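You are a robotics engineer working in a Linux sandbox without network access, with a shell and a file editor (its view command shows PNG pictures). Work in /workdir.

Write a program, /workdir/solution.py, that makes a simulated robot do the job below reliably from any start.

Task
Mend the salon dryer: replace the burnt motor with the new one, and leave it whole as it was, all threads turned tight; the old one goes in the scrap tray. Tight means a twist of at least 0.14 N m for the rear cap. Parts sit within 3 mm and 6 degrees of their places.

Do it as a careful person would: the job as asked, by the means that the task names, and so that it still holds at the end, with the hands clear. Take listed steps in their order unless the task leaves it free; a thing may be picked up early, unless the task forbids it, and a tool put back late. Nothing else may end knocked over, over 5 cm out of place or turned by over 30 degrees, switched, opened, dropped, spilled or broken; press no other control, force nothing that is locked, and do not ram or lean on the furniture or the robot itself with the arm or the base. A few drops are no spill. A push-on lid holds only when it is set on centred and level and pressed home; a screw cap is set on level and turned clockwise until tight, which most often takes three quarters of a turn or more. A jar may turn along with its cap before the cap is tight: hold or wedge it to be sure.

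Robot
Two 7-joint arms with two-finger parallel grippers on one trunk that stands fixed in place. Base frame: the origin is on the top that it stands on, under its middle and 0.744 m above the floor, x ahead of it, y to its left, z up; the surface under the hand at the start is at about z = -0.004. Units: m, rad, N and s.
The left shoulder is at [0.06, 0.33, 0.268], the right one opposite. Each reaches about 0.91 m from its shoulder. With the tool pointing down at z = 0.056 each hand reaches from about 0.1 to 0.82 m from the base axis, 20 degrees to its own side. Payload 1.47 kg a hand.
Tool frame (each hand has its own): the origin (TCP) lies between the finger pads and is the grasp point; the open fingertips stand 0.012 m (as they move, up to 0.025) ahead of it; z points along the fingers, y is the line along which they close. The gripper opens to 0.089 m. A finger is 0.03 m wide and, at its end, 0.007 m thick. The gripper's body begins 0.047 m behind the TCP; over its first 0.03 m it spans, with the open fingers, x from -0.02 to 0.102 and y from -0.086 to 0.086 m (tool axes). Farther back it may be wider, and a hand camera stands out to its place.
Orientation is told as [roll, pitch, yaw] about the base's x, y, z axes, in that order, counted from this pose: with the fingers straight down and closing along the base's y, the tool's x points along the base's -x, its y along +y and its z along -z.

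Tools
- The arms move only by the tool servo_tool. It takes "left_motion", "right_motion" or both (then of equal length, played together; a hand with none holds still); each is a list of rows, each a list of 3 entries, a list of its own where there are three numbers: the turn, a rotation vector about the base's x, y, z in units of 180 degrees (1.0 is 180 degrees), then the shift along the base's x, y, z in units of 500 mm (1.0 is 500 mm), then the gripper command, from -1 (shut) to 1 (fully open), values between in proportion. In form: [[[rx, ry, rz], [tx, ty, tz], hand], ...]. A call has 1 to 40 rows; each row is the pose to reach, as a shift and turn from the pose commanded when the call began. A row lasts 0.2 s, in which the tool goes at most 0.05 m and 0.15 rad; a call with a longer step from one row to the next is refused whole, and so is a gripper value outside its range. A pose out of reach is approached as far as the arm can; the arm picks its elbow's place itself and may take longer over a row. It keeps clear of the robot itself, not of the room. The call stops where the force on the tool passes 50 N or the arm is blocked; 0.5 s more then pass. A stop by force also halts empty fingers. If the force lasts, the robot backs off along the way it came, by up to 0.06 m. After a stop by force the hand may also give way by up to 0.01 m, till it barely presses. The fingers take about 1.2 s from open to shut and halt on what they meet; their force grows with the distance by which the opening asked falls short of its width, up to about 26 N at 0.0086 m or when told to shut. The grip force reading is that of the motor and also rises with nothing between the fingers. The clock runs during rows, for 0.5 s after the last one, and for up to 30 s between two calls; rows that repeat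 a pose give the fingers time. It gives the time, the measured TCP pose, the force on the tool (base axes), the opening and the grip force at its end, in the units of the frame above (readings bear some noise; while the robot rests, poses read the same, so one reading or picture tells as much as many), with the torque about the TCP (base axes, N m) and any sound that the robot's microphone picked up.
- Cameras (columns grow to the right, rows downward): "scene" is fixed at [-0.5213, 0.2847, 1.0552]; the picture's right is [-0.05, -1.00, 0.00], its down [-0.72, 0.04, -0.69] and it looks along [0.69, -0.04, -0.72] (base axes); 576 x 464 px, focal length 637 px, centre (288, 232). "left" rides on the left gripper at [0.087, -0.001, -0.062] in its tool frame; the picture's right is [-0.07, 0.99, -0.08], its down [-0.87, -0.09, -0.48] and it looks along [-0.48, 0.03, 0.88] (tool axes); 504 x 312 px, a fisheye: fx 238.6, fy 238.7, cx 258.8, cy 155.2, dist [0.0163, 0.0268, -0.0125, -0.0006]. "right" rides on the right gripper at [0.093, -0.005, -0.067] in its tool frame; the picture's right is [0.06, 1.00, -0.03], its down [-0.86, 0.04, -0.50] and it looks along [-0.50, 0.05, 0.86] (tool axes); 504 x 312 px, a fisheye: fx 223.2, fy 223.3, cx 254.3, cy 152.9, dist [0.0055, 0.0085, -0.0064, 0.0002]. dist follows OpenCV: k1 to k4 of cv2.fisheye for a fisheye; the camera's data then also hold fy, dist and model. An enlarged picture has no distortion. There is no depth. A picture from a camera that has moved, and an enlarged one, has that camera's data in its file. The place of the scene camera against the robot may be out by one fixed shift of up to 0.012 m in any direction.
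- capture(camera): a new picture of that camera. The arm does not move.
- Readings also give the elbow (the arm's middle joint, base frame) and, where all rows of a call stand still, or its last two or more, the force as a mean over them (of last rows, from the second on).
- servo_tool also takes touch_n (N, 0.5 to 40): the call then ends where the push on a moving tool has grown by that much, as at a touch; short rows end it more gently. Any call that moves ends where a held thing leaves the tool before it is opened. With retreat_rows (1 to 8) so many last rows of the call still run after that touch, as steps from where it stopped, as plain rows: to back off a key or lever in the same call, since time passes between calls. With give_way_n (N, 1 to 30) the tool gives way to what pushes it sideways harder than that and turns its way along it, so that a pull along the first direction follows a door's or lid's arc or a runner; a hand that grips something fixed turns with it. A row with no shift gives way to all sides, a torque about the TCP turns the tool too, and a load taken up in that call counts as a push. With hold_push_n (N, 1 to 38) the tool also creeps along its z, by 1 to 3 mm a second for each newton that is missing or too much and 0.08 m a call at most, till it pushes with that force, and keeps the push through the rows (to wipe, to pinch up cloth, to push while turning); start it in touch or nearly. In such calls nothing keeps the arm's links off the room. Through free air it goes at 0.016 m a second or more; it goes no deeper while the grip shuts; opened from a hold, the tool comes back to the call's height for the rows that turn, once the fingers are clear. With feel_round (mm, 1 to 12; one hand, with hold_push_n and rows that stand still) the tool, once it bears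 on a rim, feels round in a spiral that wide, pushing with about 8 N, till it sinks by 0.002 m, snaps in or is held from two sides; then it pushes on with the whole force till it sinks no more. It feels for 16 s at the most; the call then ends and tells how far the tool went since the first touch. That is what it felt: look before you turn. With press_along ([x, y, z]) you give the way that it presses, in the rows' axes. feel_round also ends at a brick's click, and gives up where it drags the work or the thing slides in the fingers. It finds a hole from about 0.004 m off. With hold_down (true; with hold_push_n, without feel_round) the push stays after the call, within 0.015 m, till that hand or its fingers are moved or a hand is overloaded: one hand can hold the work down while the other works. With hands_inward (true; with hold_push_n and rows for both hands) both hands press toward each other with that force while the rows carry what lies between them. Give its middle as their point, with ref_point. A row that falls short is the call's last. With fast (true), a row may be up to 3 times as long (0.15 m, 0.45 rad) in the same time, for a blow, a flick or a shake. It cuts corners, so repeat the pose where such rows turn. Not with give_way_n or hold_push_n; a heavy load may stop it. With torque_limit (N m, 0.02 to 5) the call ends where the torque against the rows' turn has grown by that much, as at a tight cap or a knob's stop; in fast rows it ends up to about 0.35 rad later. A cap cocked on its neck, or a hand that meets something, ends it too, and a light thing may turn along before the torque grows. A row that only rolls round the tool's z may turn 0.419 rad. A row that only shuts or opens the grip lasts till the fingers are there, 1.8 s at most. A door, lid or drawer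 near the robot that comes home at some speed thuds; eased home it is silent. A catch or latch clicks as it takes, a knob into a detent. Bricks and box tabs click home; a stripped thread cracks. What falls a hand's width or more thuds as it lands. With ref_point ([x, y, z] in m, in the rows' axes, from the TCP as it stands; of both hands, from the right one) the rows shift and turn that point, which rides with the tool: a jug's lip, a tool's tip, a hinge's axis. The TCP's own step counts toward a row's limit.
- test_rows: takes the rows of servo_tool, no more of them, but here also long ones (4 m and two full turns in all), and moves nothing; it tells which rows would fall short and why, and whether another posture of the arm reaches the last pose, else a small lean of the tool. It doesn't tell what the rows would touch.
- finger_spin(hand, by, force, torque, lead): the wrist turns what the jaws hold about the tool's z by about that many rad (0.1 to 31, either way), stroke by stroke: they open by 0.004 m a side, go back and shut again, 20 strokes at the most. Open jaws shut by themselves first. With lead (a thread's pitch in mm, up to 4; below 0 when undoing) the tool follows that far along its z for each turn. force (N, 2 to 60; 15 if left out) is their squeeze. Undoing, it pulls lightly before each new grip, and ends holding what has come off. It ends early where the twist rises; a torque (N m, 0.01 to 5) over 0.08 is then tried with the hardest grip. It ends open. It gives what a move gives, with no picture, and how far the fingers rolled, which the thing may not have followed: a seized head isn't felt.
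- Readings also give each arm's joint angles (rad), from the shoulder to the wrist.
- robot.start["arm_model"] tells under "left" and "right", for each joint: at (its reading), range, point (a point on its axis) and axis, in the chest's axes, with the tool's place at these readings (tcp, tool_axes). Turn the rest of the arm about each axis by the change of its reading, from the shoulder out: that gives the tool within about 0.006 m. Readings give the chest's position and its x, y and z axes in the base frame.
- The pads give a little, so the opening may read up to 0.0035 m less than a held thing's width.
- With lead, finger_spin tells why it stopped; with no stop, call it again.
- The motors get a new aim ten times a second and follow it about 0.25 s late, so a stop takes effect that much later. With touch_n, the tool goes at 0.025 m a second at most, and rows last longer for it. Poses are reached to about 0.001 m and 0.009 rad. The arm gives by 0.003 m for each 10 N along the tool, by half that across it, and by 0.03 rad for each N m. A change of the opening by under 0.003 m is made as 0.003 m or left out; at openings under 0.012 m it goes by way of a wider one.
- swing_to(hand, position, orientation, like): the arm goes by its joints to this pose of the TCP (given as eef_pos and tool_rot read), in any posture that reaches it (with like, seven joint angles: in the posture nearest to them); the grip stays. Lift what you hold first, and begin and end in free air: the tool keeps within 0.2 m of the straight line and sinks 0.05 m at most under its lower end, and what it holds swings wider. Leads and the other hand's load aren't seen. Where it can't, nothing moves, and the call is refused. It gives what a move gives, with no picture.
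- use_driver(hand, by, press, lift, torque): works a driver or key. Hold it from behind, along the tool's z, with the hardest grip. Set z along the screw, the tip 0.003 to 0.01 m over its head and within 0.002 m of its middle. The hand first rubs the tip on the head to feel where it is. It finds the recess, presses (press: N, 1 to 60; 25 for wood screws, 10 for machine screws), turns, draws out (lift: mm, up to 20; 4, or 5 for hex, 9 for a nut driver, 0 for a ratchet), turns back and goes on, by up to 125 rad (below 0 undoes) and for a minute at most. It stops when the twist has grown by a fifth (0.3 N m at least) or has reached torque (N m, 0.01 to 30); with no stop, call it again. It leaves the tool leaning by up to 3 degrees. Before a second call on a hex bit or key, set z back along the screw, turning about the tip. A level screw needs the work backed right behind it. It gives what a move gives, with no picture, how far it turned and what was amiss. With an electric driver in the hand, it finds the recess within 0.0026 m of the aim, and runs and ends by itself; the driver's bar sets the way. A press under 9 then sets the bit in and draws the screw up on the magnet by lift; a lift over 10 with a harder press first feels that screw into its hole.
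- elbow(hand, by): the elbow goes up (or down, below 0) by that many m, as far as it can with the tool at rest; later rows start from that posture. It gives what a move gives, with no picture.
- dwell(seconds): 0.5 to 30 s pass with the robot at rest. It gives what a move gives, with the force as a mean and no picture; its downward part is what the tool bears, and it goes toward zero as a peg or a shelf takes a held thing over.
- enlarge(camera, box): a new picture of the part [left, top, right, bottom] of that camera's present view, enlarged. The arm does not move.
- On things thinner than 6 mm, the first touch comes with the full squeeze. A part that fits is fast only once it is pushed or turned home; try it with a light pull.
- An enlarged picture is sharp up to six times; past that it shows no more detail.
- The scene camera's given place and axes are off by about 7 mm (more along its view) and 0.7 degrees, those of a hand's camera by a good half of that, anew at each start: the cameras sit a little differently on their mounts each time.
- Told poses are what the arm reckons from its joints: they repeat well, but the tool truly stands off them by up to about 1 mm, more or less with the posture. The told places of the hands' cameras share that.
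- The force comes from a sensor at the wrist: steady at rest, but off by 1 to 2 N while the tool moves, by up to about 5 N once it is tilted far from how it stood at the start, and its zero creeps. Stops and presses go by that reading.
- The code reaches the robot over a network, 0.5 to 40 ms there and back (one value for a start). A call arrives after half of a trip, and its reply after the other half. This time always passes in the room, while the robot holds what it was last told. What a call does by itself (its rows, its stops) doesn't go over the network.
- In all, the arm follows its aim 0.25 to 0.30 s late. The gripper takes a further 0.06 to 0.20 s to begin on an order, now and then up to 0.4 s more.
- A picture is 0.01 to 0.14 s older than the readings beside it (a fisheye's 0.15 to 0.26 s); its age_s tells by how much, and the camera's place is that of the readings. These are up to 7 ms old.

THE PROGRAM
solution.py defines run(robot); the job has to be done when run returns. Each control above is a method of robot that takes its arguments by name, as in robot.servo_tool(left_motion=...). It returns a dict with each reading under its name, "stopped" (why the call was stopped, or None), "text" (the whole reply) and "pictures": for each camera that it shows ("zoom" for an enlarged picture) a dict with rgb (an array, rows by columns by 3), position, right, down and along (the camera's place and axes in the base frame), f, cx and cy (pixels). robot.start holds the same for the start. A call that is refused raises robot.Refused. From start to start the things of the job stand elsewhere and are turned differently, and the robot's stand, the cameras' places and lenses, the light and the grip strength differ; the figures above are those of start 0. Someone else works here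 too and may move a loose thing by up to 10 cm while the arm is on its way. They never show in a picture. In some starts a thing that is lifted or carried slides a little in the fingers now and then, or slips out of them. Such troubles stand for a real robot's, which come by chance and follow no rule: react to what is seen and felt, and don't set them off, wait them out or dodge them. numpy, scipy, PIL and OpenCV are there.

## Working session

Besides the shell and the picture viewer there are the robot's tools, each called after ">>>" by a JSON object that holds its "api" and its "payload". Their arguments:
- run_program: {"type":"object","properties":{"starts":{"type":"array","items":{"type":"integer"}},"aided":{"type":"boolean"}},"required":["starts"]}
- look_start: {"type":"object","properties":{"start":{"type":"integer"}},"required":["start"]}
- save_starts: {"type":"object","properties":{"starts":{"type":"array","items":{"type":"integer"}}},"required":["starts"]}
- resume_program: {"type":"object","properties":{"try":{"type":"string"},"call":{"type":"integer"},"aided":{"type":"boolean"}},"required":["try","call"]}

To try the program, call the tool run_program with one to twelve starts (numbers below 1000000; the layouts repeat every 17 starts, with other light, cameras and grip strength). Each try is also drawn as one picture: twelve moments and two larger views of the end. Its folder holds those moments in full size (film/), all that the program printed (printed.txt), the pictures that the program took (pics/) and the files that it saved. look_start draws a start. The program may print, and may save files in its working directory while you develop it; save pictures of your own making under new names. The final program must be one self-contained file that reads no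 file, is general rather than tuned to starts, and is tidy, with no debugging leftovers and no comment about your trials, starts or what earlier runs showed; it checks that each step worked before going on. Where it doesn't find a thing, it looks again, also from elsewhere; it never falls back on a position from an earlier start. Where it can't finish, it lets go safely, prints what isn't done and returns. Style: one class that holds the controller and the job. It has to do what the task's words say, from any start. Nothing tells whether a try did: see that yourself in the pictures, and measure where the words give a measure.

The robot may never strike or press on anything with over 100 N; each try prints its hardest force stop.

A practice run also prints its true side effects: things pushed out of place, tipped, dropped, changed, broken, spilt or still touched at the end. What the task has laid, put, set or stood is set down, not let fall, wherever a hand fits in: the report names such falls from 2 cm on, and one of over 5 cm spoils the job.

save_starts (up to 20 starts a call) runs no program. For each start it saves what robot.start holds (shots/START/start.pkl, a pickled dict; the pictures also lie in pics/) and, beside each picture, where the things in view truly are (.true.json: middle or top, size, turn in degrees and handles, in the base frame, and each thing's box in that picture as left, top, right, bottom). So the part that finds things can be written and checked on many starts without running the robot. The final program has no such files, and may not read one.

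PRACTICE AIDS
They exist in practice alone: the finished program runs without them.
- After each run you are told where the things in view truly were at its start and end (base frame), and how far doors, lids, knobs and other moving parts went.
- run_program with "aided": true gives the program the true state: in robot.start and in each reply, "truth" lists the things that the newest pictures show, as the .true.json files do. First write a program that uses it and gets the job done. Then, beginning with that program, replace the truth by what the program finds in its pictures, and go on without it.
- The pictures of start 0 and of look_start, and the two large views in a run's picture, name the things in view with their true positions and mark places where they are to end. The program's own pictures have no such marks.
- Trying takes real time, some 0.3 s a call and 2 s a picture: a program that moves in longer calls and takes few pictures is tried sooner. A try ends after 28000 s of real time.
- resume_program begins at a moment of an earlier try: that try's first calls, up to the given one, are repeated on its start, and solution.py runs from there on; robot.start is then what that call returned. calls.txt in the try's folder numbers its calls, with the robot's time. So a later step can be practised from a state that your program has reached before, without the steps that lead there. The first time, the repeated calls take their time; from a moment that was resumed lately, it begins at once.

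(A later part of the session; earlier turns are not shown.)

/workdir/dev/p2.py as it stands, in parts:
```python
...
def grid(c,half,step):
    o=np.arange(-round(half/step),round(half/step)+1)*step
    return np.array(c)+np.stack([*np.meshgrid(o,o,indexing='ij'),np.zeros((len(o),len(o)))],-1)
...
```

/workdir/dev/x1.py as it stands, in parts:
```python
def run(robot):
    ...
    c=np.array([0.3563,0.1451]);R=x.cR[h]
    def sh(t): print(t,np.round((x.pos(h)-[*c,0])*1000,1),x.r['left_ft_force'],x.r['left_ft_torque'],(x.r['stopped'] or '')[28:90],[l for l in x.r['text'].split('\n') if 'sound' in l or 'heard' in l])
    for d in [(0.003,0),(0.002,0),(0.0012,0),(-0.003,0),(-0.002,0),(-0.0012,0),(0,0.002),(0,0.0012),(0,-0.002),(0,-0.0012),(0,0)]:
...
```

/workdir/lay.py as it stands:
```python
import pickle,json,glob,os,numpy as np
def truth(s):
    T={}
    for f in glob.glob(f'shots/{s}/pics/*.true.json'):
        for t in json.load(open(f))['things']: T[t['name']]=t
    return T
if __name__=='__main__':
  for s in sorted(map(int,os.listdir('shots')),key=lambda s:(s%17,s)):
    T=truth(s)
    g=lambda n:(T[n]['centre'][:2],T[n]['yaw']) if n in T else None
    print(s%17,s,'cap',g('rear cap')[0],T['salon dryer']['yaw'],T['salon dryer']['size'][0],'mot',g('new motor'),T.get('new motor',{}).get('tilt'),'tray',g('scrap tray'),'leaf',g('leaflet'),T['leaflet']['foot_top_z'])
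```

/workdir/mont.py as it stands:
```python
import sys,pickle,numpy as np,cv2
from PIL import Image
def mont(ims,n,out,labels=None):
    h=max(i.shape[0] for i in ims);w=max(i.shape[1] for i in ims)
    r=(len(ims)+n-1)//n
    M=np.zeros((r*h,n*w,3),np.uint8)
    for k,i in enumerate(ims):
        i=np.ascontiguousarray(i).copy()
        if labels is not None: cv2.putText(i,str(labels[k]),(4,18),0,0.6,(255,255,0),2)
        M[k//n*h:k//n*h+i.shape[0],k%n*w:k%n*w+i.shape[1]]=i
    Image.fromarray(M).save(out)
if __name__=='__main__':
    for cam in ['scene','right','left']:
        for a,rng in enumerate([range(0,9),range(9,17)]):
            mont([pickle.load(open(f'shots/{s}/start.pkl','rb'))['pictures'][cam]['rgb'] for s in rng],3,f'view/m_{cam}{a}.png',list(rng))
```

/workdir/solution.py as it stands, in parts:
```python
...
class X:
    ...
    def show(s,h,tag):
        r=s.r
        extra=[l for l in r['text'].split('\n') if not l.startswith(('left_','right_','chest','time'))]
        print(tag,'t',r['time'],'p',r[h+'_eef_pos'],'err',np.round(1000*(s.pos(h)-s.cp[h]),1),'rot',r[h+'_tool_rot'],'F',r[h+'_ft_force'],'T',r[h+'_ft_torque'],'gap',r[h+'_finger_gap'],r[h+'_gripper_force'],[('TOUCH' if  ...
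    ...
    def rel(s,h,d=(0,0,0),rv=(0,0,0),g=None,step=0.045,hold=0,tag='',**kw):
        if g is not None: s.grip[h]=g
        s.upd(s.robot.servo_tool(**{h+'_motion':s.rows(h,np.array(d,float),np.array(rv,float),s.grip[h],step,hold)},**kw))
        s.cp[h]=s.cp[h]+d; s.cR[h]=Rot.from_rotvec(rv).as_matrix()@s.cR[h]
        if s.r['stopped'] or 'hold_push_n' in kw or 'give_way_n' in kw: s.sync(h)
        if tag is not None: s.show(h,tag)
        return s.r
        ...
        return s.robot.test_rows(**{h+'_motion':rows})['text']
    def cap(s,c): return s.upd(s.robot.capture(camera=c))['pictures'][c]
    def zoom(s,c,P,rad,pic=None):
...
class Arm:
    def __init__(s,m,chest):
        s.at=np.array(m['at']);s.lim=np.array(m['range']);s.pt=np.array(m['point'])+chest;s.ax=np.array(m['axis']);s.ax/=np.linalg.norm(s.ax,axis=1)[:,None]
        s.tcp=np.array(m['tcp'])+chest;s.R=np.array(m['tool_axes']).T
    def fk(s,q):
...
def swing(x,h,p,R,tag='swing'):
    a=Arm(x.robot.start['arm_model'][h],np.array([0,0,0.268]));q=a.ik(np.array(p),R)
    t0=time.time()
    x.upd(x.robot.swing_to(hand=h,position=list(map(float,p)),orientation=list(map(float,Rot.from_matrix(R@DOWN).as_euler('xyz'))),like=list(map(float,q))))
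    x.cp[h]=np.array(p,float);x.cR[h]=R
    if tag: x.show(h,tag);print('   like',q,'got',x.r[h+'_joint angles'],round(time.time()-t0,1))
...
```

View /workdir/view/a.png

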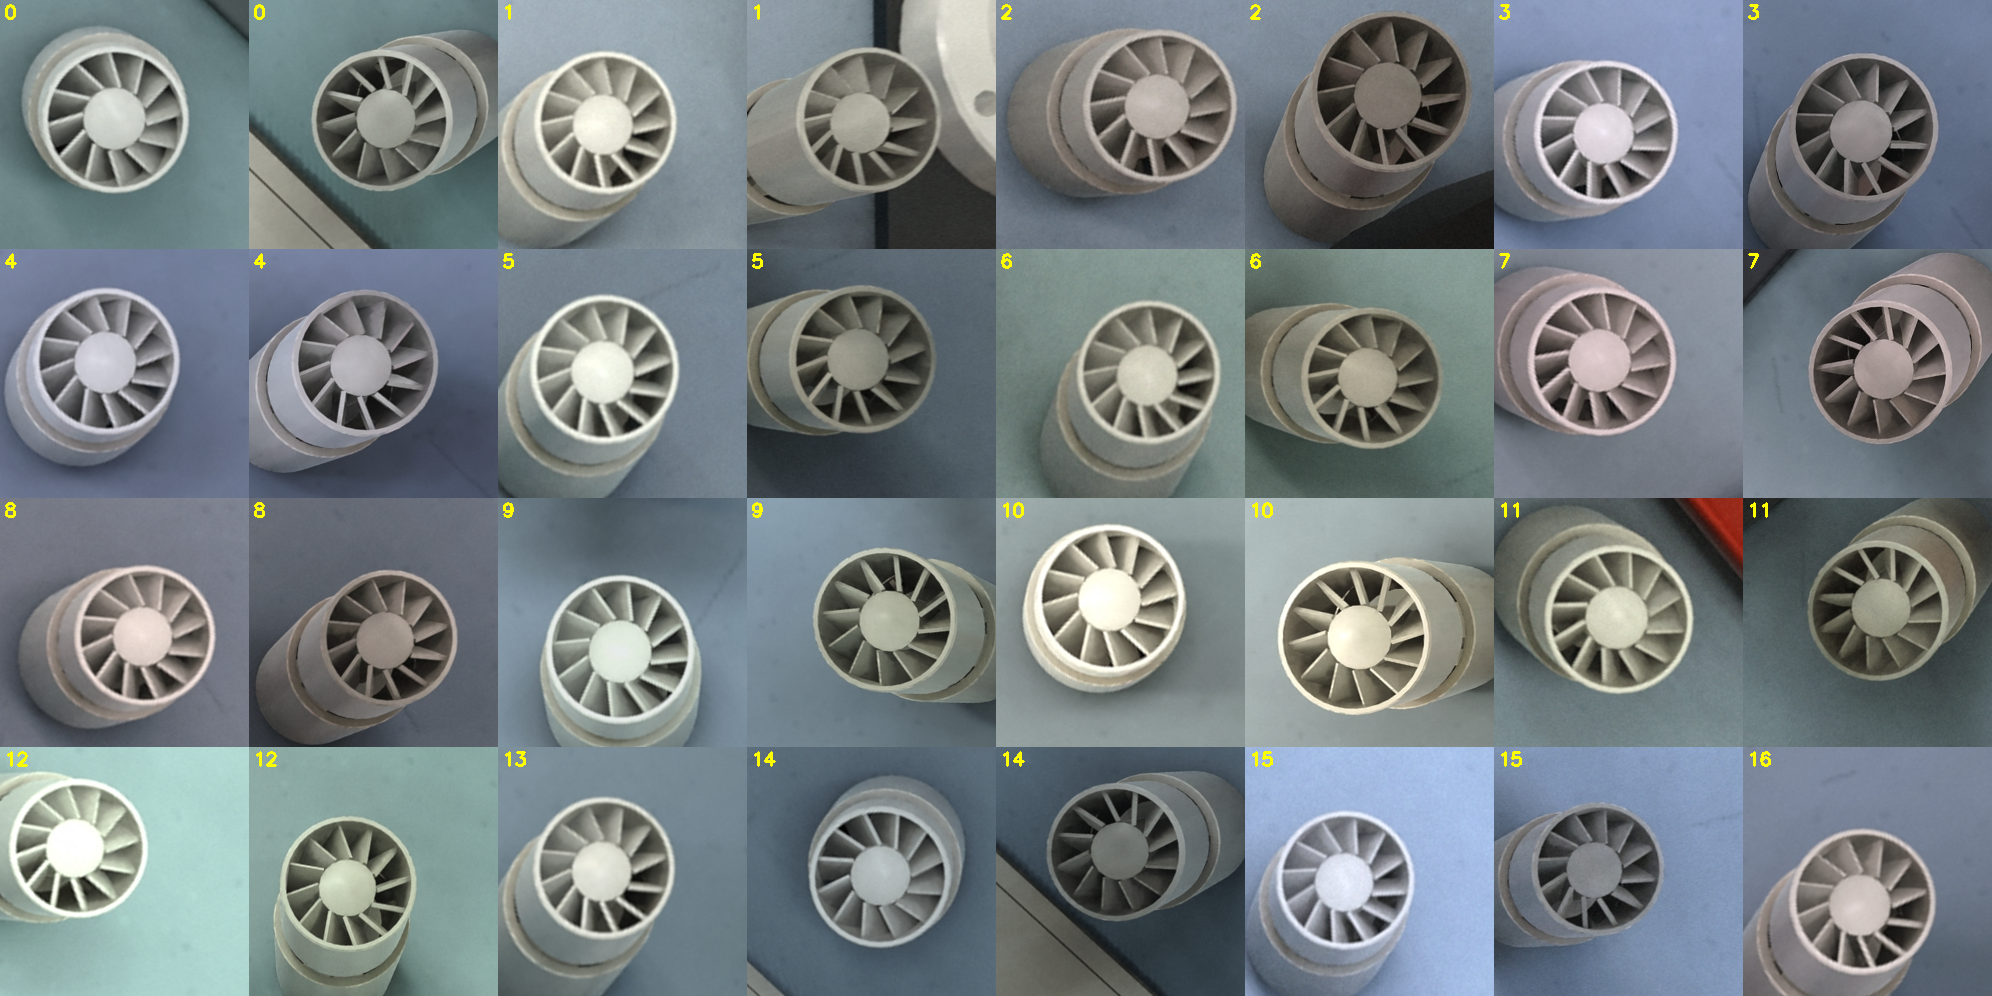

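```bash
mkdir -p /workdir/src && cd /workdir && cat > src/a.py <<'E'
"""Mend the salon dryer: swap its burnt motor for the new one and close it again.

The left hand does the work and its camera finds everything; the right hand holds
the dryer down while parts are pulled out of it. Units: m, rad, N and s.
"""
from collections import namedtuple

import cv2
import numpy as np
from scipy import ndimage
from scipy.optimize import least_squares
from scipy.spatial.transform import Rotation

# A round part, in nominal sizes. width: where it is gripped; seat: its top over the table
# when it is fitted; grip: the TCP over its top; ring: radius of a sharp circle on its top.
Part = namedtuple("Part", "name width height seat grip ring")
CAP = Part("rear cap", 0.056, 0.036, 0.136, -0.002, 0.0067)
FILTER = Part("lint filter", 0.046, 0.021, 0.129, 0.005, 0.019)
OLD_MOTOR = Part("burnt motor", 0.0365, 0.044, 0.124, 0.009, 0.0167)
NEW_MOTOR = OLD_MOTOR._replace(name="new motor")

UP = np.array([0.0, 0.0, 1.0])
FINGERS_DOWN = np.diag([-1.0, 1.0, -1.0])


# ------------------------------------------------------------------ geometry

def turn(vector):
    return Rotation.from_rotvec(vector).as_matrix()


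def turn_between(start, end):
    return Rotation.from_matrix(end @ start.T).as_rotvec()


def heading(angle):
    return np.stack([np.cos(angle), np.sin(angle), np.zeros_like(angle)], axis=-1)


def bearing(vector):
    return float(np.arctan2(vector[1], vector[0]))


def span(vector):
    """Length as seen from above."""
    return np.hypot(vector[..., 0], vector[..., 1])


def at_height(point, z):
    return np.array([point[0], point[1], z])


def level_grid(centre, half, step):
    ticks = np.arange(-round(half / step), round(half / step) + 1) * step
    x, y = np.meshgrid(ticks, ticks, indexing="ij")
    return centre + np.stack([x, y, np.zeros_like(x)], axis=-1)


# -------------------------------------------------------------------- vision

def project(picture, points):
    rays = points - picture["position"]
    x, y, z = (rays @ picture[axis] for axis in ("right", "down", "along"))
    if picture.get("model") == "fisheye":
        off_axis = np.hypot(x, y) + 1e-12
        angle = np.minimum(np.arctan2(off_axis, z), 1.5)
        gain = angle * np.polyval([*picture["dist"][::-1], 1.0], angle ** 2) / off_axis
    else:
        gain = 1.0 / np.maximum(z, 1e-4)
    return np.stack([picture["cx"] + picture["f"] * gain * x,
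                     picture["cy"] + picture.get("fy", picture["f"]) * gain * y], axis=-1)


def colours_at(picture, points, blur=0.0):
    """Colours at a 2-D array of points, blurred over so many metres; black out of view."""
    image = picture["rgb"].astype(np.float32)
    if blur:
        distance = np.linalg.norm(points.mean(axis=(0, 1)) - picture["position"])
        image = cv2.GaussianBlur(image, (0, 0), blur * picture["f"] / distance)
    return cv2.remap(image, project(picture, points).astype(np.float32), None, cv2.INTER_LINEAR)


def shade(part, colours):
    """The channel that rises outward across the part's ring."""
    if part is FILTER:
        return (colours[..., 2] - colours[..., 0]) / (colours[..., 2] + colours[..., 0] + 30)
    light = np.log(colours.mean(axis=-1) + 10)
    return -light if part is CAP else light


def likeness(image, pattern, window, floor):
    """Normalised correlation within a window; contrast under floor counts for little."""
    def weigh(values, kernel):
        return cv2.filter2D(values, -1, (kernel * window / window.sum()).astype(np.float32))
    pattern = (pattern - pattern[window].mean()) / pattern[window].std()
    match = weigh(image, pattern.real)
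    if np.iscomplexobj(pattern):
        match = np.hypot(match, weigh(image, pattern.imag))
    spread = np.maximum(weigh(image ** 2, 1) - weigh(image, 1) ** 2, 0)
    return match / np.sqrt(spread + floor ** 2)


def top_scores(picture, part, grid):
    """How much each point of a level grid looks like the middle of the part's top."""
    step = grid[1, 0, 0] - grid[0, 0, 0]
    colours = colours_at(picture, grid, step / 2)
    image = shade(part, colours)
    offsets = level_grid(0.0, 0.024, step)
    r, angle = span(offsets), np.arctan2(offsets[..., 1], offsets[..., 0])
    if part is CAP:
        return likeness(image, 1.0 * (r > part.ring), r < 0.022, 0.1)
    if part is FILTER:
        return likeness(cv2.GaussianBlur(image, (0, 0), 0.0007 / step), 1.0 * (r > part.ring), r < 0.022, 0.05)
    blades = likeness(image, np.exp(11j * (angle + SWEEP * r)), (r > 0.009) & (r < 0.0155), 0.05)
    rings = likeness(image, 1.0 * ((r < 0.0075) | (r > part.ring)), r < 0.018, 0.05)
    return 1.5 * np.sqrt(ndimage.maximum_filter(blades, round(0.004 / step)) * np.maximum(rings, 0))


def ring_edge(picture, part, centre, axes, play):
    """Points where the part's ring shows, in the plane through centre with these axes."""
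    radii = part.ring + np.arange(-play, play, 0.0001)
    spokes = heading(np.linspace(0, 2 * np.pi, 180, endpoint=False)) @ axes.T
    image = shade(part, colours_at(picture, centre + spokes[:, None] * radii[:, None], 0.0001))
    rise = ndimage.gaussian_filter(image, (1, 2), order=(0, 1), mode=("wrap", "nearest"))
    return centre + spokes * radii[rise.argmax(axis=1), None]


def fit_level_ring(picture, part, centre):
    """Middle and radius of the ring at the height of centre, and the share of it that shows."""
    for play in (0.004, 0.0025):
        edge = ring_edge(picture, part, centre, np.eye(3), play)
        fit = least_squares(lambda v: span(edge[:, :2] - v[:2]) - v[2],
                            [*centre[:2], np.median(span(edge - centre))],
                            loss="cauchy", f_scale=play / 12)
        centre = at_height(fit.x, centre[2])
    return centre, fit.x[2], np.mean(np.abs(fit.fun) < 0.0004)
E
cat > dev/p3.py <<'E'
import sys;sys.path[:0]=['/workdir','/workdir/src']
import a; from a import *
from mont import *
np.set_printoptions(precision=2,suppress=True,linewidth=200)
DD=[pickle.load(open(f'data/a{s}.pkl','rb')) for s in range(17)]
def top(t): return np.array([*t['centre'][:2],t['foot_top_z'][1]])
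for sw in (-40,-30,-20,-10,0,10,20,30,40):
    a.SWEEP=sw;o=[]
    for D in DD:
        for d in [d for d in D if d['tag']=='far new motor'][-1:]+[d for d in D if d['tag']=='motor']:
            o.append(top_scores(d['pic'],NEW_MOTOR,level_grid(top(d['T']['new motor']),0.04,0.0007)).max())
    print(sw,np.percentile(o,[0,50,100]))
E
python dev/p3.py
```

```text
-40 [0.54 0.65 0.74]
-30 [0.55 0.66 0.75]
-20 [0.55 0.66 0.75]
-10 [0.55 0.65 0.73]
0 [0.54 0.62 0.7 ]
10 [0.52 0.59 0.66]
20 [0.48 0.56 0.62]
30 [0.45 0.52 0.57]
40 [0.41 0.47 0.52]
```

```bash
cd /workdir && cat > dev/p3.py <<'E'
import sys;sys.path[:0]=['/workdir','/workdir/src']
import a; from a import *
from mont import *
np.set_printoptions(precision=2,suppress=True,linewidth=200)
DD=[pickle.load(open(f'data/a{s}.pkl','rb')) for s in range(17)]
def top(t): return np.array([*t['centre'][:2],t['foot_top_z'][1]])
a.SWEEP=-25
def best(pic,part,c,half=0.05):
    g=level_grid(c,half,0.0007);s=top_scores(pic,part,g);i=np.unravel_index(s.argmax(),s.shape);return g[i],s[i]
for s,D in enumerate(DD):
    o=f'{s} {D[-1]["T"]["salon dryer"]["size"][0]/.221:.3f} '
    fp={p:0 for p in (CAP,FILTER,NEW_MOTOR)}
    for part,tags in ((NEW_MOTOR,('far new motor','motor')),(CAP,('far rear cap','cap'))):
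      for d in D:
        if d['tag'] in tags:
            t=top(d['T'][part.name]);c,sc=best(d['pic'],part,t);c,r,q=fit_level_ring(d['pic'],part,c)
            o+=f'[{sc:.2f} {r*1000:.2f} {q:.2f}]'
            for p in fp:
                if p is not part: fp[p]=max(fp[p],best(d['pic'],p,t)[1])
      o+=' || '
    print(o,np.array(list(fp.values())))
E
python dev/p3.py
```

```text
0 1.018 [0.64 16.79 1.00][0.74 16.82 1.00][0.74 16.76 0.91][0.63 16.15 0.96] || [0.37 6.15 0.28][0.65 6.50 0.99][0.68 6.46 0.95][0.70 6.37 0.95][0.82 6.23 1.00][0.78 6.24 1.00][0.76 6.22 1.00] ||  [0.4  0.61 0.33]
1 0.968 [0.63 16.14 1.00][0.64 16.18 1.00][0.66 16.21 1.00][0.63 16.49 1.00] || [0.61 6.39 0.95][0.69 6.36 0.94][0.79 6.40 0.99][0.74 6.34 0.97][0.85 6.43 0.93][0.82 6.44 0.96][0.76 6.45 1.00] ||  [0.38 0.54 0.35]
2 1.027 [0.61 17.50 1.00][0.70 17.50 1.00][0.65 17.55 1.00][0.60 18.51 0.99] || [0.64 6.77 0.97][0.64 6.73 0.89][0.81 6.82 0.90][0.74 6.81 0.96][0.82 7.13 1.00][0.83 7.12 1.00][0.74 7.11 1.00] ||  [0.45 0.68 0.41]
3 0.968 [0.63 16.48 1.00][0.76 16.50 1.00][0.74 16.46 1.00][0.70 17.13 0.99] || [0.71 6.40 0.97][0.77 6.37 1.00][0.76 6.38 0.96][0.71 6.38 1.00][0.86 6.59 0.98][0.82 6.61 0.96][0.83 6.57 0.95] ||  [0.39 0.64 0.36]
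4 1.000 [0.18 16.00 0.36][0.69 16.76 1.00][0.75 16.74 0.93][0.66 16.83 0.93] || [0.64 6.46 1.00][0.68 6.46 0.91][0.81 6.47 0.97][0.73 6.41 0.97][0.85 6.45 0.94][0.82 6.46 1.00][0.75 6.46 1.00] ||  [0.45 0.6  0.34]
5 1.018 [0.66 16.86 1.00][0.65 16.91 1.00][0.72 16.91 1.00][0.69 16.84 0.93] || [0.73 6.72 0.97][0.73 6.68 1.00][0.74 6.67 1.00][0.76 6.60 1.00][0.86 6.61 1.00][0.84 6.62 0.98][0.84 6.61 0.93] ||  [0.44 0.67 0.35]
6 0.977 [0.67 16.28 1.00][0.20 16.24 0.28][0.71 16.30 1.00][0.65 16.17 0.96] || [0.73 6.41 0.98][0.70 6.35 0.92][0.75 6.42 1.00][0.73 6.30 1.00][0.84 6.29 0.98][0.81 6.31 0.94][0.81 6.27 0.89] ||  [0.44 0.63 0.38]
7 1.027 [0.65 17.03 1.00][0.74 16.99 0.99][0.74 16.98 0.98][0.66 16.49 0.97] || [0.69 6.53 0.98][0.70 6.51 0.93][0.73 6.49 1.00][0.70 6.39 1.00][0.83 6.24 0.97][0.79 6.23 0.96][0.78 6.23 0.96] ||  [0.38 0.6  0.36]
8 0.964 [0.20 17.02 0.23][0.64 15.97 1.00][0.68 16.01 1.00][0.57 15.65 0.95] || [0.68 6.22 1.00][0.69 6.17 0.97][0.72 6.19 1.00][0.70 6.13 0.97][0.80 6.03 0.98][0.76 6.06 0.96][0.75 6.05 0.93] ||  [0.44 0.56 0.34]
9 1.027 [0.18 17.68 0.27][0.62 16.95 0.99][0.75 16.99 1.00][0.68 16.55 0.96] || [0.61 6.50 0.98][0.55 6.50 0.82][0.80 6.56 0.99][0.70 6.43 0.94][0.81 6.30 0.87][0.78 6.30 1.00][0.71 6.30 1.00] ||  [0.41 0.57 0.33]
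10 1.000 [0.63 16.90 0.99][0.67 17.08 1.00][0.74 16.94 0.84][0.68 17.61 1.00] || [0.59 6.52 0.95][0.68 6.54 0.94][0.81 6.54 0.86][0.73 6.55 0.90][0.83 6.70 0.86][0.81 6.71 0.94][0.68 6.68 0.98] ||  [0.39 0.5  0.36]
11 1.027 [0.66 16.79 1.00][0.74 16.83 0.95][0.75 16.91 1.00][0.58 16.08 0.98] || [0.73 6.54 0.99][0.79 6.53 0.92][0.77 6.58 1.00][0.74 6.42 1.00][0.82 6.18 1.00][0.79 6.19 1.00][0.80 6.17 0.95] ||  [0.59 0.6  0.33]
12 0.959 [0.64 15.87 1.00][0.66 15.82 1.00][0.57 15.76 1.00][0.58 15.59 1.00] || [0.67 6.17 0.95][0.70 6.17 1.00][0.69 6.15 0.93][0.61 6.08 0.94][0.79 6.02 0.96][0.74 6.01 0.94][0.76 6.00 0.91] ||  [0.4  0.69 0.33]
13 0.964 [0.65 16.06 1.00][0.65 16.09 1.00][0.63 16.11 1.00] || [0.74 6.38 0.96][0.74 6.33 1.00][0.74 6.31 0.99][0.71 6.21 1.00][0.83 6.23 1.00][0.80 6.23 0.98][0.81 6.21 0.97] ||  [0.4  0.62 0.37]
14 0.968 [0.58 16.10 1.00][0.63 16.10 1.00][0.64 16.14 1.00][0.58 15.84 1.00] || [0.67 6.30 1.00][0.67 6.25 0.99][0.75 6.23 1.00][0.70 6.16 0.99][0.82 6.06 0.98][0.78 6.08 0.94][0.73 6.07 0.97] ||  [0.42 0.57 0.33]
15 0.959 [0.55 15.68 1.00][0.55 15.75 1.00][0.65 15.78 1.00][0.55 15.18 0.95] || [0.67 6.17 0.93][0.70 6.15 0.97][0.63 6.12 0.92][0.61 6.00 0.99][0.78 5.85 0.98][0.74 5.83 0.94][0.78 5.84 0.92] ||  [0.41 0.54 0.35]
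16 1.014 [0.67 16.52 1.00][0.68 16.56 1.00][0.69 16.62 1.00] || [0.44 8.16 0.56][0.72 6.46 0.87][0.81 6.50 0.99][0.71 6.39 0.99][0.81 6.30 0.84][0.81 6.29 1.00][0.68 6.29 1.00] ||  [0.38 0.59 0.31]
```

```bash
cd /workdir && cat > /tmp/t.py <<'E'
import sys;sys.path[:0]=['/workdir']
from lay import *
for s in sorted(map(int,os.listdir('shots'))):
    T=truth(s);t0=T['leaflet']['foot_top_z'][0];sc=T['salon dryer']['size'][0]/.221
    f=lambda n:(np.round((np.array(T[n]['foot_top_z'])-t0)/sc*1000,1),round(T[n]['size'][0]/sc*1000,1)) if n in T else None
    print(s,round(sc,3),t0,f('rear cap'),f('lint filter'),f('new motor'),f('burnt motor'),f('salon dryer'))
E
python /tmp/t.py | head -20; grep -h "stopped\|left the tool" runs/007_start4/printed.txt | cut -c1-400 | head -5; head -12 runs/014_start3/calls.txt | cut -c1-250
```

```text
0 1.018 -0.004 (array([100.2, 136.5]), 56.0) (array([109. , 129.7]), 46.2) (array([ 0. , 44.2]), 41.3) None (array([  3.9, 109. ]), 221.0)
1 0.968 -0.003 (array([100.2, 136.3]), 56.8) (array([109.5, 130.1]), 46.5) (array([ 0. , 43.4]), 41.3) None (array([  4.1, 109.5]), 221.0)
2 1.027 -0.003 (array([100.3, 136.3]), 56.5) (array([109. , 130.5]), 45.8) (array([ 0. , 43.8]), 40.9) None (array([  3.9, 110. ]), 221.0)
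3 0.968 -0.007 (array([101.2, 137.4]), 56.8) (array([109.5, 130.1]), 46.5) (array([ 0. , 44.4]), 41.3) None (array([  4.1, 109.5]), 221.0)
4 1.0 -0.008 (array([100., 136.]), 56.0) (array([108., 129.]), 46.0) (array([ 0., 43.]), 41.0) None (array([  3., 109.]), 221.0)
5 1.018 -0.005 (array([101.2, 136.5]), 56.0) (array([109. , 129.7]), 46.2) (array([ 0. , 44.2]), 41.3) None (array([  3.9, 110. ]), 221.0)
6 0.977 -0.01 (array([100.3, 136.1]), 56.3) (array([109.5, 129.9]), 46.0) (array([ 0., 44.]), 40.9) None (array([  4.1, 109.5]), 221.0)
7 1.027 -0.006 (array([101.3, 137.3]), 56.5) (array([109. , 129.5]), 45.8) (array([ 0. , 43.8]), 40.9) None (array([  3.9, 109. ]), 221.0)
8 0.964 -0.004 (array([ 99.6, 135.9]), 57.1) (array([108.9, 130.7]), 45.7) (array([ 0. , 43.6]), 41.5) None (array([  4.2, 110. ]), 221.0)
9 1.027 -0.003 (array([ 99.3, 136.3]), 56.5) (array([109. , 130.5]), 45.8) (array([ 0. , 43.8]), 40.9) None (array([  3.9, 109. ]), 221.0)
10 1.0 -0.009 (array([101., 138.]), 56.0) (array([109., 131.]), 46.0) (array([ 0., 44.]), 41.0) None (array([  4., 110.]), 221.0)
11 1.027 -0.002 (array([101.3, 137.3]), 56.5) (array([109. , 130.5]), 45.8) (array([ 0. , 43.8]), 40.9) None (array([  3.9, 110. ]), 221.0)
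12 0.959 -0.004 (array([100.1, 135.5]), 56.3) (array([109.5, 130.3]), 45.9) (array([ 0. , 43.8]), 40.7) None (array([  4.2, 109.5]), 221.0)
13 0.964 -0.007 (array([100.6, 137. ]), 56.0) (array([108.9, 129.7]), 45.7) (array([ 0. , 43.6]), 41.5) None (array([  4.2, 110. ]), 221.0)
14 0.968 -0.003 (array([101.2, 137.4]), 56.8) (array([108.4, 130.1]), 46.5) (array([ 0. , 43.4]), 41.3) None (array([  3.1, 109.5]), 221.0)
15 0.959 -0.005 (array([101.1, 137.6]), 56.3) (array([109.5, 130.3]), 45.9) (array([ 0. , 43.8]), 40.7) None (array([  4.2, 109.5]), 221.0)
16 1.014 -0.002 (array([101.6, 137.1]), 56.2) (array([109.5, 130.2]), 46.4) (array([ 0. , 44.4]), 41.4) None (array([  3.9, 109.5]), 221.0)
17 1.018 -0.004 (array([100.2, 136.5]), 56.0) (array([109. , 129.7]), 46.2) (array([ 0. , 44.2]), 41.3) None (array([  3.9, 109. ]), 221.0)
18 0.968 -0.003 (array([100.2, 136.3]), 56.8) (array([109.5, 130.1]), 46.5) (array([ 0. , 43.4]), 41.3) None (array([  4.1, 109.5]), 221.0)
19 1.027 -0.003 (array([100.3, 136.3]), 56.5) (array([109. , 130.5]), 45.8) (array([ 0. , 43.8]), 40.9) None (array([  3.9, 110. ]), 221.0)
touch t 103.4 p [0.4004, 0.4601, 0.0184] err [0. 0. 0.] rot [0.002, 0.0, -1.197] F [-0.2, 0.2, 0.2] T [-0.01, -0.01, -0.01] gap 0.0456 26.3 ["stopped in row 1 (left hand): the force on the tool changed by as much as was asked; the commanded pose now lies on the row's line, as far along as the tool got"]
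lift t 120.7 p [0.3474, 0.2144, 0.1729] err [0. 0. 0.] rot [0.003, -0.002, -1.197] F [-0.1, 0.2, -0.3] T [-0.03, -0.01, -0.01] gap 0.022 1.0 ['stopped in row 1 (left hand): the held thing left the tool; the commanded pose is now the measured one']
touch t 127.8 p [0.2414, 0.3837, 0.0195] err [0. 0. 0.] rot [0.002, 0.0, -1.197] F [0.0, 0.2, 0.7] T [-0.01, -0.01, -0.01] gap 0.0 21.1 ["stopped in row 2 (left hand): the force on the tool changed by as much as was asked; the commanded pose now lies on the row's line, as far along as the tool got"]
1 1.2 s servo_tool
2 3.0 s swing_to
3 9.4 s swing_to
4 10.8 s servo_tool
5 12.8 s servo_tool
6 14.7 s servo_tool
7 15.8 s servo_tool
8 17.0 s servo_tool
9 24.9 s servo_tool
10 26.5 s servo_tool
11 29.6 s servo_tool
12 31.6 s servo_tool
```

```bash
cd /workdir && grep -rhoE "the commanded pose[^'\"]*" runs/*/printed.txt | sort | uniq -c; grep -rh "torque grew" runs/*/printed.txt | cut -c1-500 | head -3
cat > src/main.py <<'E'
"""Mend the salon dryer: swap its burnt motor for the new one and close it again.

The left hand does the work and its camera finds everything; the right hand holds
the dryer down while parts are pulled out of it. Units: m, rad, N and s.
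"""
from collections import namedtuple

import cv2
import numpy as np
from scipy import ndimage
from scipy.optimize import least_squares
from scipy.spatial.transform import Rotation

# A round part in nominal sizes. width: where it is gripped; seat: its top over the table when
# fitted; grip: the TCP over its top; ring: the radius of a sharp circle on its top;
# entered: no higher than this over its seat, it has passed the rim of the dryer's neck.
Part = namedtuple("Part", "name width height seat grip ring entered")
CAP = Part("rear cap", 0.056, 0.036, 0.1367, -0.002, 0.0065, 0.0075)
FILTER = Part("lint filter", 0.046, 0.021, 0.130, 0.005, 0.019, 0.009)
OLD_MOTOR = Part("burnt motor", 0.0365, 0.044, 0.124, 0.009, 0.0166, 0.024)
NEW_MOTOR = OLD_MOTOR._replace(name="new motor")

HANDLE_TOP = 0.075        # over the table
HOLD_POINT = 0.075        # along the handle, from the dryer's axis
TRAY_FLOOR = 0.004
TRAY_RIM = 0.025
THREAD_PITCH = 0.003
TIGHT = 0.28              # N m, twice what the task asks

FULL_GAP = 0.089
FINGERTIP = 0.024         # ahead of the TCP when nearly shut
TRAVEL = 0.22             # TCP over the table: a held part clears the dryer
HOVER = 0.05              # TCP over a part for a close look
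STROKE = 4.8              # roll of the wrist between two grips of the cap
SURVEY = (0.3, -0.35, -1.0)   # bearings from the left shoulder for looking over the table
TRIES = 5

UP = np.array([0.0, 0.0, 1.0])
FINGERS_DOWN = np.diag([-1.0, 1.0, -1.0])

Setback = InterruptedError    # a step went wrong, but may be tried again
Stuck = RuntimeError          # the job cannot go on


# ------------------------------------------------------------------ geometry

def turn(vector):
    return Rotation.from_rotvec(vector).as_matrix()


def turn_between(start, end):
    return Rotation.from_matrix(end @ start.T).as_rotvec()


def heading(angle):
    return np.stack([np.cos(angle), np.sin(angle), np.zeros_like(angle)], axis=-1)


def bearing(vector):
    return float(np.arctan2(vector[1], vector[0]))


def span(vector):
    """Length as seen from above."""
    return np.hypot(vector[..., 0], vector[..., 1])


def at_height(point, z):
    return np.array([point[0], point[1], z])


def level_grid(centre, half, step):
    ticks = np.arange(-round(half / step), round(half / step) + 1) * step
    x, y = np.meshgrid(ticks, ticks, indexing="ij")
    return centre + np.stack([x, y, np.zeros_like(x)], axis=-1)


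def grid_step(grid):
    return grid[1, 0, 0] - grid[0, 0, 0]


def tool_axes(yaw, lean=0.0):
    """Fingers down; a lean above zero tips the wrist toward the camera's side."""
    return turn(yaw * UP) @ turn([0.0, -lean, 0.0]) @ FINGERS_DOWN


def hand_outline(gap):
    """Points on the underside of a hand and its camera, in the tool frame."""
    fingers = [(x, side * (gap / 2 + out), z) for x in (-0.015, 0.015) for side in (-1, 1)
               for out, z in ((0.007, 0.022), (0.018, -0.015), (0.042, -0.047))]
    camera = [(x, y, z) for x, z in ((0.07, -0.05), (0.102, -0.047), (0.112, -0.08)) for y in (-0.02, 0.02)]
    body = [0.05 * way - back * UP for way in heading(np.arange(8) * np.pi / 4) for back in (0.1, 0.17, 0.24)]
    return np.array(fingers + camera + body)


def arm_pose(model, joints):
    """TCP, tool axes, joint points and joint axes, in the chest's frame."""
    spin, shift, points, axes = np.eye(3), np.zeros(3), [], []
    turns = turn(np.array(model["axis"]) * (joints - model["at"])[:, None])
    for point, axis, step in zip(np.array(model["point"]), model["axis"], turns):
        points.append(spin @ point + shift)
        axes.append(spin @ axis)
        shift = shift + spin @ (point - step @ point)
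        spin = spin @ step
    return spin @ model["tcp"] + shift, spin @ np.transpose(model["tool_axes"]), np.array(points), np.array(axes)


def arm_posture(model, position, axes):
    """Joint angles with the elbow up for a pose in the chest's frame, or None."""
    joints = np.array([bearing(position - model["point"][0]) * model["axis"][0][2], -0.2, 0, 2.2, 0, 1.1, 0])
    _, reached, _, hinges = arm_pose(model, joints)
    joints[6] = turn_between(reached, axes) @ hinges[6]
    for _ in range(40):
        tcp, reached, points, hinges = arm_pose(model, joints)
        error = np.r_[position - tcp, 0.3 * turn_between(reached, axes), -0.3 * joints[2]]
        if np.abs(error).max() < 1e-5:
            joints[6] = (joints[6] + np.pi) % (2 * np.pi) - np.pi
            low, high = np.transpose(model["range"])
            return joints if np.all((joints > low + 0.08) & (joints < high - 0.08)) else None
        slope = np.vstack([np.cross(hinges, tcp - points).T, 0.3 * hinges.T, 0.3 * np.eye(7)[2]])
        change = np.linalg.solve(slope.T @ slope + 1e-5 * np.eye(7), slope.T @ error)
        joints += change * min(1.0, 0.4 / np.abs(change).max())
    return None


# -------------------------------------------------------------------- vision

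def moved_camera(picture, spin, shift):
    """The picture with its camera turned about the origin and then shifted."""
    axes = {name: spin @ picture[name] for name in ("right", "down", "along")}
    return {**picture, **axes, "position": spin @ picture["position"] + shift}


def project(picture, points):
    rays = points - picture["position"]
    x, y, z = (rays @ picture[name] for name in ("right", "down", "along"))
    if picture.get("model") == "fisheye":
        off_axis = np.hypot(x, y) + 1e-12
        angle = np.minimum(np.arctan2(off_axis, z), 1.5)
        gain = angle * np.polyval([*picture["dist"][::-1], 1.0], angle ** 2) / off_axis
    else:
        gain = 1.0 / np.maximum(z, 1e-4)
    return np.stack([picture["cx"] + picture["f"] * gain * x,
                     picture["cy"] + picture.get("fy", picture["f"]) * gain * y], axis=-1)


def colours_at(picture, points, blur):
    """Colours at a 2-D array of points, blurred over so many metres; black out of view."""
    distance = np.linalg.norm(points.mean(axis=(0, 1)) - picture["position"])
    image = cv2.GaussianBlur(picture["rgb"].astype(np.float32), (0, 0), blur * picture["f"] / distance)
    return cv2.remap(image, project(picture, points).astype(np.float32), None, cv2.INTER_LINEAR)


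def window_mean(image, window, weights=1.0):
    return cv2.filter2D(image.astype(np.float32), -1, (weights * window / window.sum()).astype(np.float32))


def peaks(scores, grid, least, apart, count):
    """The grid's best points, best first."""
    scores, found = scores.copy(), []
    while len(found) < count and scores.max() > least:
        found.append(grid[np.unravel_index(scores.argmax(), scores.shape)])
        scores[span(grid - found[-1]) < apart] = least
    return found


def bare_table(picture, grid, sample):
    """Where the grid shows the plain colour that prevails among its sample cells."""
    colours = colours_at(picture, grid, 0.003)
    logs = np.log(colours + 8)
    light = logs.mean(axis=-1)
    tint = logs[..., [0, 2]] - logs[..., [1]]
    sample = sample & (colours.max(axis=-1) > 40)
    if not sample.any():
        return sample
    return ((span(tint - np.median(tint[sample], axis=0)) < 0.13)
            & (np.abs(light - np.median(light[sample])) < 0.6)
            & (ndimage.morphological_gradient(light, 3) < 0.15))


def reddish(picture, grid):
    red, green, blue = np.moveaxis(colours_at(picture, grid, 0.001), -1, 0)
    return (red > 1.6 * green + 10) & (red > blue)


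def shade(part, colours):
    """The channel that rises outward across the part's ring."""
    if part is FILTER:
        return (colours[..., 2] - colours[..., 0]) / (colours[..., 2] + colours[..., 0] + 30)
    light = np.log(colours.mean(axis=-1) + 10)
    return -light if part is CAP else light


def likeness(image, pattern, window, floor):
    """Normalised correlation within a window; contrast under floor counts for little."""
    pattern = (pattern - pattern[window].mean()) / pattern[window].std()
    match = window_mean(image, window, pattern.real)
    if np.iscomplexobj(pattern):
        match = np.hypot(match, window_mean(image, window, pattern.imag))
    spread = np.maximum(window_mean(image ** 2, window) - window_mean(image, window) ** 2, 0)
    return match / np.sqrt(spread + floor ** 2)


def top_scores(picture, part, grid):
    """How much each point of a level grid looks like the middle of the part's top."""
    step = grid_step(grid)
    image = shade(part, colours_at(picture, grid, max(step / 2, 0.0007 if part is FILTER else 0)))
    offsets = level_grid(0.0, 0.022, step)
    r, angle = span(offsets), np.arctan2(offsets[..., 1], offsets[..., 0])
    if part in (CAP, FILTER):
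        return likeness(image, 1.0 * (r > part.ring), r < 0.022, 0.1)
    blades = likeness(image, np.exp(11j * (angle - 25 * r)), (r > 0.009) & (r < 0.0155), 0.05)
    hub_and_rim = likeness(image, 1.0 * ((r < 0.0075) | (r > part.ring - 0.0004)), r < 0.018, 0.05)
    return 1.5 * np.sqrt(ndimage.maximum_filter(blades, round(0.004 / step)) * np.maximum(hub_and_rim, 0))


def ring_edge(picture, part, centre, axes, play):
    """Points where the part's ring shows, in the plane through centre with these axes."""
    radii = part.ring + np.arange(-play, play, 0.0001)
    spokes = heading(np.linspace(0, 2 * np.pi, 180, endpoint=False)) @ axes.T
    image = shade(part, colours_at(picture, centre + spokes[:, None] * radii[:, None], 0.0001))
    rise = ndimage.gaussian_filter(image, (1, 2), order=(0, 1), mode=("wrap", "nearest"))
    return centre + spokes * radii[rise.argmax(axis=1), None]


def fit_level_ring(picture, part, centre):
    """Middle and radius of the part's ring at the height of centre; None if it doesn't show."""
    for play in (0.004, 0.0025):
        edge = ring_edge(picture, part, centre, np.eye(3), play)
        fit = least_squares(lambda v: span(edge[:, :2] - v[:2]) - v[2],
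                            [*centre[:2], np.median(span(edge - centre))], loss="cauchy", f_scale=play / 12)
        centre = at_height(fit.x, centre[2])
    if np.mean(np.abs(fit.fun) < 0.0004) < 0.6 or abs(fit.x[2] / part.ring - 1) > 0.15:
        return None
    return centre, fit.x[2]


def fit_held_ring(picture, part, centre, lean, radius):
    """Middle and lean of a ring of known radius between the fingers, and the share of it
    that shows. All is in the tool frame; the part can only tip about the tool's y."""
    eye = picture["position"]

    def misfit(pose, rays):
        normal = turn([0, pose[3], 0])[:, 2]
        hits = eye + rays * ((pose[:3] - eye) @ normal / (rays @ normal))[:, None]
        return np.linalg.norm(hits - pose[:3], axis=1) - radius

    pose = np.r_[centre, lean]
    for play in (0.005, 0.004, 0.003, 0.002):
        edge = ring_edge(picture, part, pose[:3], turn([0, pose[3], 0]), play)
        fit = least_squares(misfit, pose, args=(edge - eye,), loss="cauchy", f_scale=play / 12,
                            x_scale=[1, 1, 1, 30], gtol=None)
        pose = fit.x
    return pose[:3], pose[3], np.mean(np.abs(fit.fun) < 0.0004)


def find_top(picture, part, guess, reach):
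    """The middle of the part's top within reach of guess and at its height, or None."""
    grid = level_grid(guess, reach + 0.022, 0.0007)
    scores = top_scores(picture, part, grid) * (span(grid - guess) < reach)
    for peak in peaks(scores, grid, 0.42, 0.01, 4):
        ring = fit_level_ring(picture, part, peak)
        if ring is None:
            continue
        red, _, blue = colours_at(picture, level_grid(ring[0], 0.004, 0.001), 0.001).mean(axis=(0, 1))
        if part in (CAP, FILTER) or (red > 1.45 * blue) == (part is OLD_MOTOR):
            return ring[0]
    return None


def find_handle(pictures, centre):
    """The bearing of the red strip that leaves the dryer's axis in all the pictures."""
    grid = level_grid(centre, 0.15, 0.002)
    red = np.mean([reddish(picture, grid) for picture in pictures], axis=0)

    def contrast(angle):
        along, across = (grid - centre) @ heading(angle), np.abs((grid - centre) @ heading(angle + np.pi / 2))
        strip = (along > 0.04) & (along < 0.135)
        return red[strip & (across < 0.015)].mean() - 0.5 * red[strip & (across > 0.02) & (across < 0.035)].mean()

    return max(np.radians(np.arange(-180, 180)), key=contrast)


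def find_tray(picture, grid):
    """Middle and half width of the one red patch that is as broad as the tray, or None."""
    red = ndimage.binary_fill_holes(ndimage.binary_closing(reddish(picture, grid), iterations=2))
    depth = ndimage.distance_transform_edt(np.pad(red, 1))[1:-1, 1:-1] * grid_step(grid)
    if not 0.043 < depth.max() < 0.075:
        return None
    return np.median(grid[depth > depth.max() - 0.002], axis=0), depth.max()


class DryerRepair:
    """The controller of both arms, and the job."""

    def __init__(self, robot):
        self.robot = robot
        self.state = robot.start
        self.chest = np.array(robot.start["chest position"])
        self.models = robot.start["arm_model"]
        self.aim = {hand: self.pose(hand) for hand in self.models}      # commanded poses
        self.gap = {hand: FULL_GAP for hand in self.models}             # commanded openings
        self.mount = np.zeros(6)        # turn and shift of the left camera off its told place
        self.lens = self.in_tool_frame(robot.start["pictures"]["left"])
        self.table = 0.0                # the robot stands on the table; measured by touch later
        self.scale = 1.0
        self.map = level_grid(self.shoulder("left") + 0.25 * heading(SURVEY[1]), 0.56, 0.004)
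        self.free = self.bench = None   # cells of the map: bare table; table with what stands on it
        self.axis = self.handle = self.tray = None
        self.places = {}                # tops of the parts that stand outside the dryer
        self.held = None                # the part in the left hand ...
        self.held_top = self.held_lean = self.held_ring = None      # ... and how it sits there

    # ---------------------------------------------------------------- moving

    def pose(self, hand):
        axes = Rotation.from_euler("xyz", self.state[f"{hand}_tool_rot"]).as_matrix() @ FINGERS_DOWN
        return np.array(self.state[f"{hand}_eef_pos"]), axes

    def shoulder(self, hand):
        return at_height(self.chest + self.models[hand]["point"][0], 0.0)

    def mid_yaw(self, hand, point):
        """The tool's yaw at this point with the wrist in the middle of its roll."""
        return bearing(point - self.shoulder(hand)) + np.pi

    def posture(self, hand, position, axes):
        return arm_posture(self.models[hand], position - self.chest, axes)

    def row(self, hand, shift, spin):
        return [(spin / np.pi).tolist(), (shift / 0.5).tolist(), float(2 * self.gap[hand] / FULL_GAP - 1)]

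    def servo(self, hand, shift=0 * UP, spin=0 * UP, pace=0.04, spin_pace=0.14, rest=0, **options):
        """Shift and turn the tool. Tells whether a touch or torque that was asked for ended it."""
        count = int(np.ceil(max(np.linalg.norm(shift) / pace, np.linalg.norm(spin) / spin_pace, 1)))
        rows = [self.row(hand, shift * k / count, spin * k / count) for k in range(1, count + 1)]
        self.state = self.robot.servo_tool(**{f"{hand}_motion": rows + rows[-1:] * rest}, **options)
        stopped = self.state["stopped"] or ""
        felt = "as much as was asked" in stopped or "torque grew" in stopped
        (start, start_axes), (position, axes) = self.aim[hand], self.pose(hand)

        def planned(share):
            return start + share * shift, turn(share * spin) @ start_axes

        def miss(pose):
            return np.linalg.norm(np.r_[pose[0] - position, 0.1 * turn_between(pose[1], axes)])

        aim = min(map(planned, np.linspace(0, 1, 400)), key=miss) if felt else planned(1.0)
        if "hold_push_n" in options:
            aim = at_height(aim[0], position[2]), aim[1]
        astray = bool(stopped) != felt or miss(aim) > 0.012
        self.aim[hand] = (position, axes) if astray or "measured one" in stopped else aim
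        if astray:
            raise Setback(stopped or f"the {hand} hand fell short")
        return felt

    def move(self, hand, position, axes=None, **options):
        start, start_axes = self.aim[hand]
        spin = 0 * UP if axes is None else turn_between(start_axes, axes)
        return self.servo(hand, position - start, spin, **options)

    def move_clear(self, hand, position, axes=None):
        """Move slowly through what should be free air."""
        if self.move(hand, position, axes, touch_n=7):
            raise Setback(f"the {hand} hand met something")

    def lower(self, hand, z, force):
        """Go down until the push has grown by force, to z at most. Tells whether it touched."""
        drop = z - self.aim[hand][0][2]
        return self.servo(hand, drop * UP, pace=max(0.002, abs(drop) / 38), touch_n=force)

    def rise(self, hand, height=TRAVEL):
        """Go straight up, and then away from the arm's own column if close to it."""
        position = self.aim[hand][0]
        if position[2] < self.table + height - 0.005:
            self.move(hand, at_height(position, self.table + height))

    def grip(self, hand, gap):
        gap = min(gap, FULL_GAP)
        if gap != self.gap[hand]:
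            self.gap[hand] = gap
            self.servo(hand)

    def swing(self, hand, position, axes):
        joints = self.posture(hand, position, axes)
        if joints is None:
            raise Setback(f"a pose is out of the {hand} arm's reach")
        angles = Rotation.from_matrix(axes @ FINGERS_DOWN).as_euler("xyz")
        try:
            self.state = self.robot.swing_to(hand=hand, position=position.tolist(),
                                             orientation=angles.tolist(), like=joints.tolist())
        except self.robot.Refused as refusal:
            raise Setback(str(refusal)) from refusal
        self.aim[hand] = self.pose(hand) if self.state["stopped"] else (position, axes)
        if self.state["stopped"]:
            raise Setback(self.state["stopped"])

    def in_reach(self, hand, poses):
        start, start_axes = self.aim[hand]
        rows = [self.row(hand, position - start, turn_between(start_axes, axes)) for position, axes in poses]
        return "fall short" not in self.robot.test_rows(**{f"{hand}_motion": rows})["text"]

    def go_over(self, point, yaw):
        """Bring the left hand over a point at travel height, or as near as its column lets it."""
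        self.rise("left")
        out = point - self.shoulder("left")
        over = self.shoulder("left") + max(span(out), 0.19) * heading(bearing(out))
        self.swing("left", at_height(over, self.table + TRAVEL), tool_axes(yaw))

    def go_to_lookout(self, azimuth):
        self.rise("left", 0.33)
        self.swing("left", self.shoulder("left") + 0.32 * heading(azimuth) + 0.42 * UP,
                   tool_axes(azimuth + np.pi, -0.3))

    def park_right(self):
        self.rise("right", 0.45)
        self.swing("right", self.shoulder("right") + 0.22 * heading(0.9) + 0.55 * UP, tool_axes(0.2))

    def obstacles(self, target):
        """Tops of what stands round a target: the dryer, the tray, loose parts, the arm's
        column, and a slope like the leaflet's wherever the table was not seen."""
        heights = ndimage.distance_transform_edt(~self.bench) * grid_step(self.map) * 1.75
        heights = np.minimum(heights, 0.3)
        offsets = self.map - self.axis
        along, across = offsets @ heading(self.handle), offsets @ heading(self.handle + np.pi / 2)
        shapes = [(span(offsets) < 0.035, CAP.seat - 0.01),
                  ((along > 0) & (along < 0.195) & (np.abs(across) < 0.03), HANDLE_TOP + 0.01),
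                  (span(self.map - self.shoulder("left")) < 0.055, 0.3)]
        if span(self.tray[0] - target) > self.tray[1]:
            shapes.append((span(self.map - self.tray[0]) < 1.2 * self.tray[1], TRAY_RIM))
        shapes += [(span(self.map - top) < 0.028, part.height)
                   for part, top in self.places.items() if span(top - target) > 0.02]
        for inside, height in shapes:
            heights = np.maximum(heights, inside * height)
        keep = (heights > 0) & (span(self.map - target) < 0.2)
        return np.c_[self.map[keep][:, :2], self.table + heights[keep]][::2]

    def reach_for(self, target, gap, leans=(0.0, 0.15, -0.15, 0.3, -0.3)):
        """Go over a TCP target on the table; gives the yaw and lean with which it is best reached."""
        tops, outline = self.obstacles(target), hand_outline(gap)
        middle = self.mid_yaw("left", target)

        def merit(way):
            offsets = (target + outline @ tool_axes(*way).T)[:, None] - tops
            room = np.where(offsets[..., 2] > 0, np.linalg.norm(offsets, axis=-1), span(offsets))
            return min(room.min(initial=1.0), 0.03) - 0.03 * abs(way[1]) - 0.001 * abs(way[0] - middle)

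        ways = [(middle + roll, lean) for roll in np.linspace(-2.8, 2.8, 29) for lean in leans]
        for yaw, lean in sorted(ways, key=merit, reverse=True):
            path = [(target + height * UP, tool_axes(yaw, lean)) for height in (HOVER, -0.003)]
            if any(self.posture("left", *pose) is None for pose in path):
                continue
            try:
                self.go_over(target, yaw)
            except Setback:
                if self.state["stopped"]:
                    raise
                continue
            if self.in_reach("left", path):
                return yaw, lean
        raise Setback("the left hand finds no way down to the table there")

    # --------------------------------------------------------------- looking

    def in_tool_frame(self, picture):
        position, axes = self.pose("left")
        return moved_camera(picture, axes.T, -axes.T @ position)

    def placed(self, picture, pose, mount):
        """A picture told in the tool frame, put right for the mount and into the base frame."""
        return moved_camera(moved_camera(picture, turn(mount[:3]), mount[3:]), pose[1], pose[0])

    def photo(self, point=None, radius=None):
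        """A picture of the left camera at rest, enlarged round a point if one is given."""
        self.state = self.robot.dwell(seconds=0.5)
        if point is None:
            picture = self.robot.capture(camera="left")["pictures"]["left"]
        else:
            view = self.placed(self.lens, self.pose("left"), self.mount)
            rim = project(view, point + radius * heading(np.arange(16) * np.pi / 8))
            size = view["rgb"].shape[1::-1]
            low, high = np.clip(rim.min(axis=0), 0, size), np.clip(rim.max(axis=0), 0, size)
            if min(high - low) < 16:
                return self.photo()
            picture = self.robot.enlarge(camera="left", box=[int(v) for v in (*low, *high)])["pictures"]["zoom"]
        return self.placed(self.in_tool_frame(picture), self.pose("left"), self.mount)

    def sight(self, part, guess, reach):
        return find_top(self.photo(guess, reach + 0.03), part, guess, reach)

    def map_at(self, height):
        return self.map + (self.table + height) * UP

    def survey(self):
        """Map the table, and find the dryer and the tray on it."""
        self.park_right()
        pictures = []
        for azimuth in SURVEY:
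            self.go_to_lookout(azimuth)
            pictures.append(self.photo())
        middle = span(self.map - self.map.mean(axis=(0, 1)) + 0.08 * heading(SURVEY[1])) < 0.25
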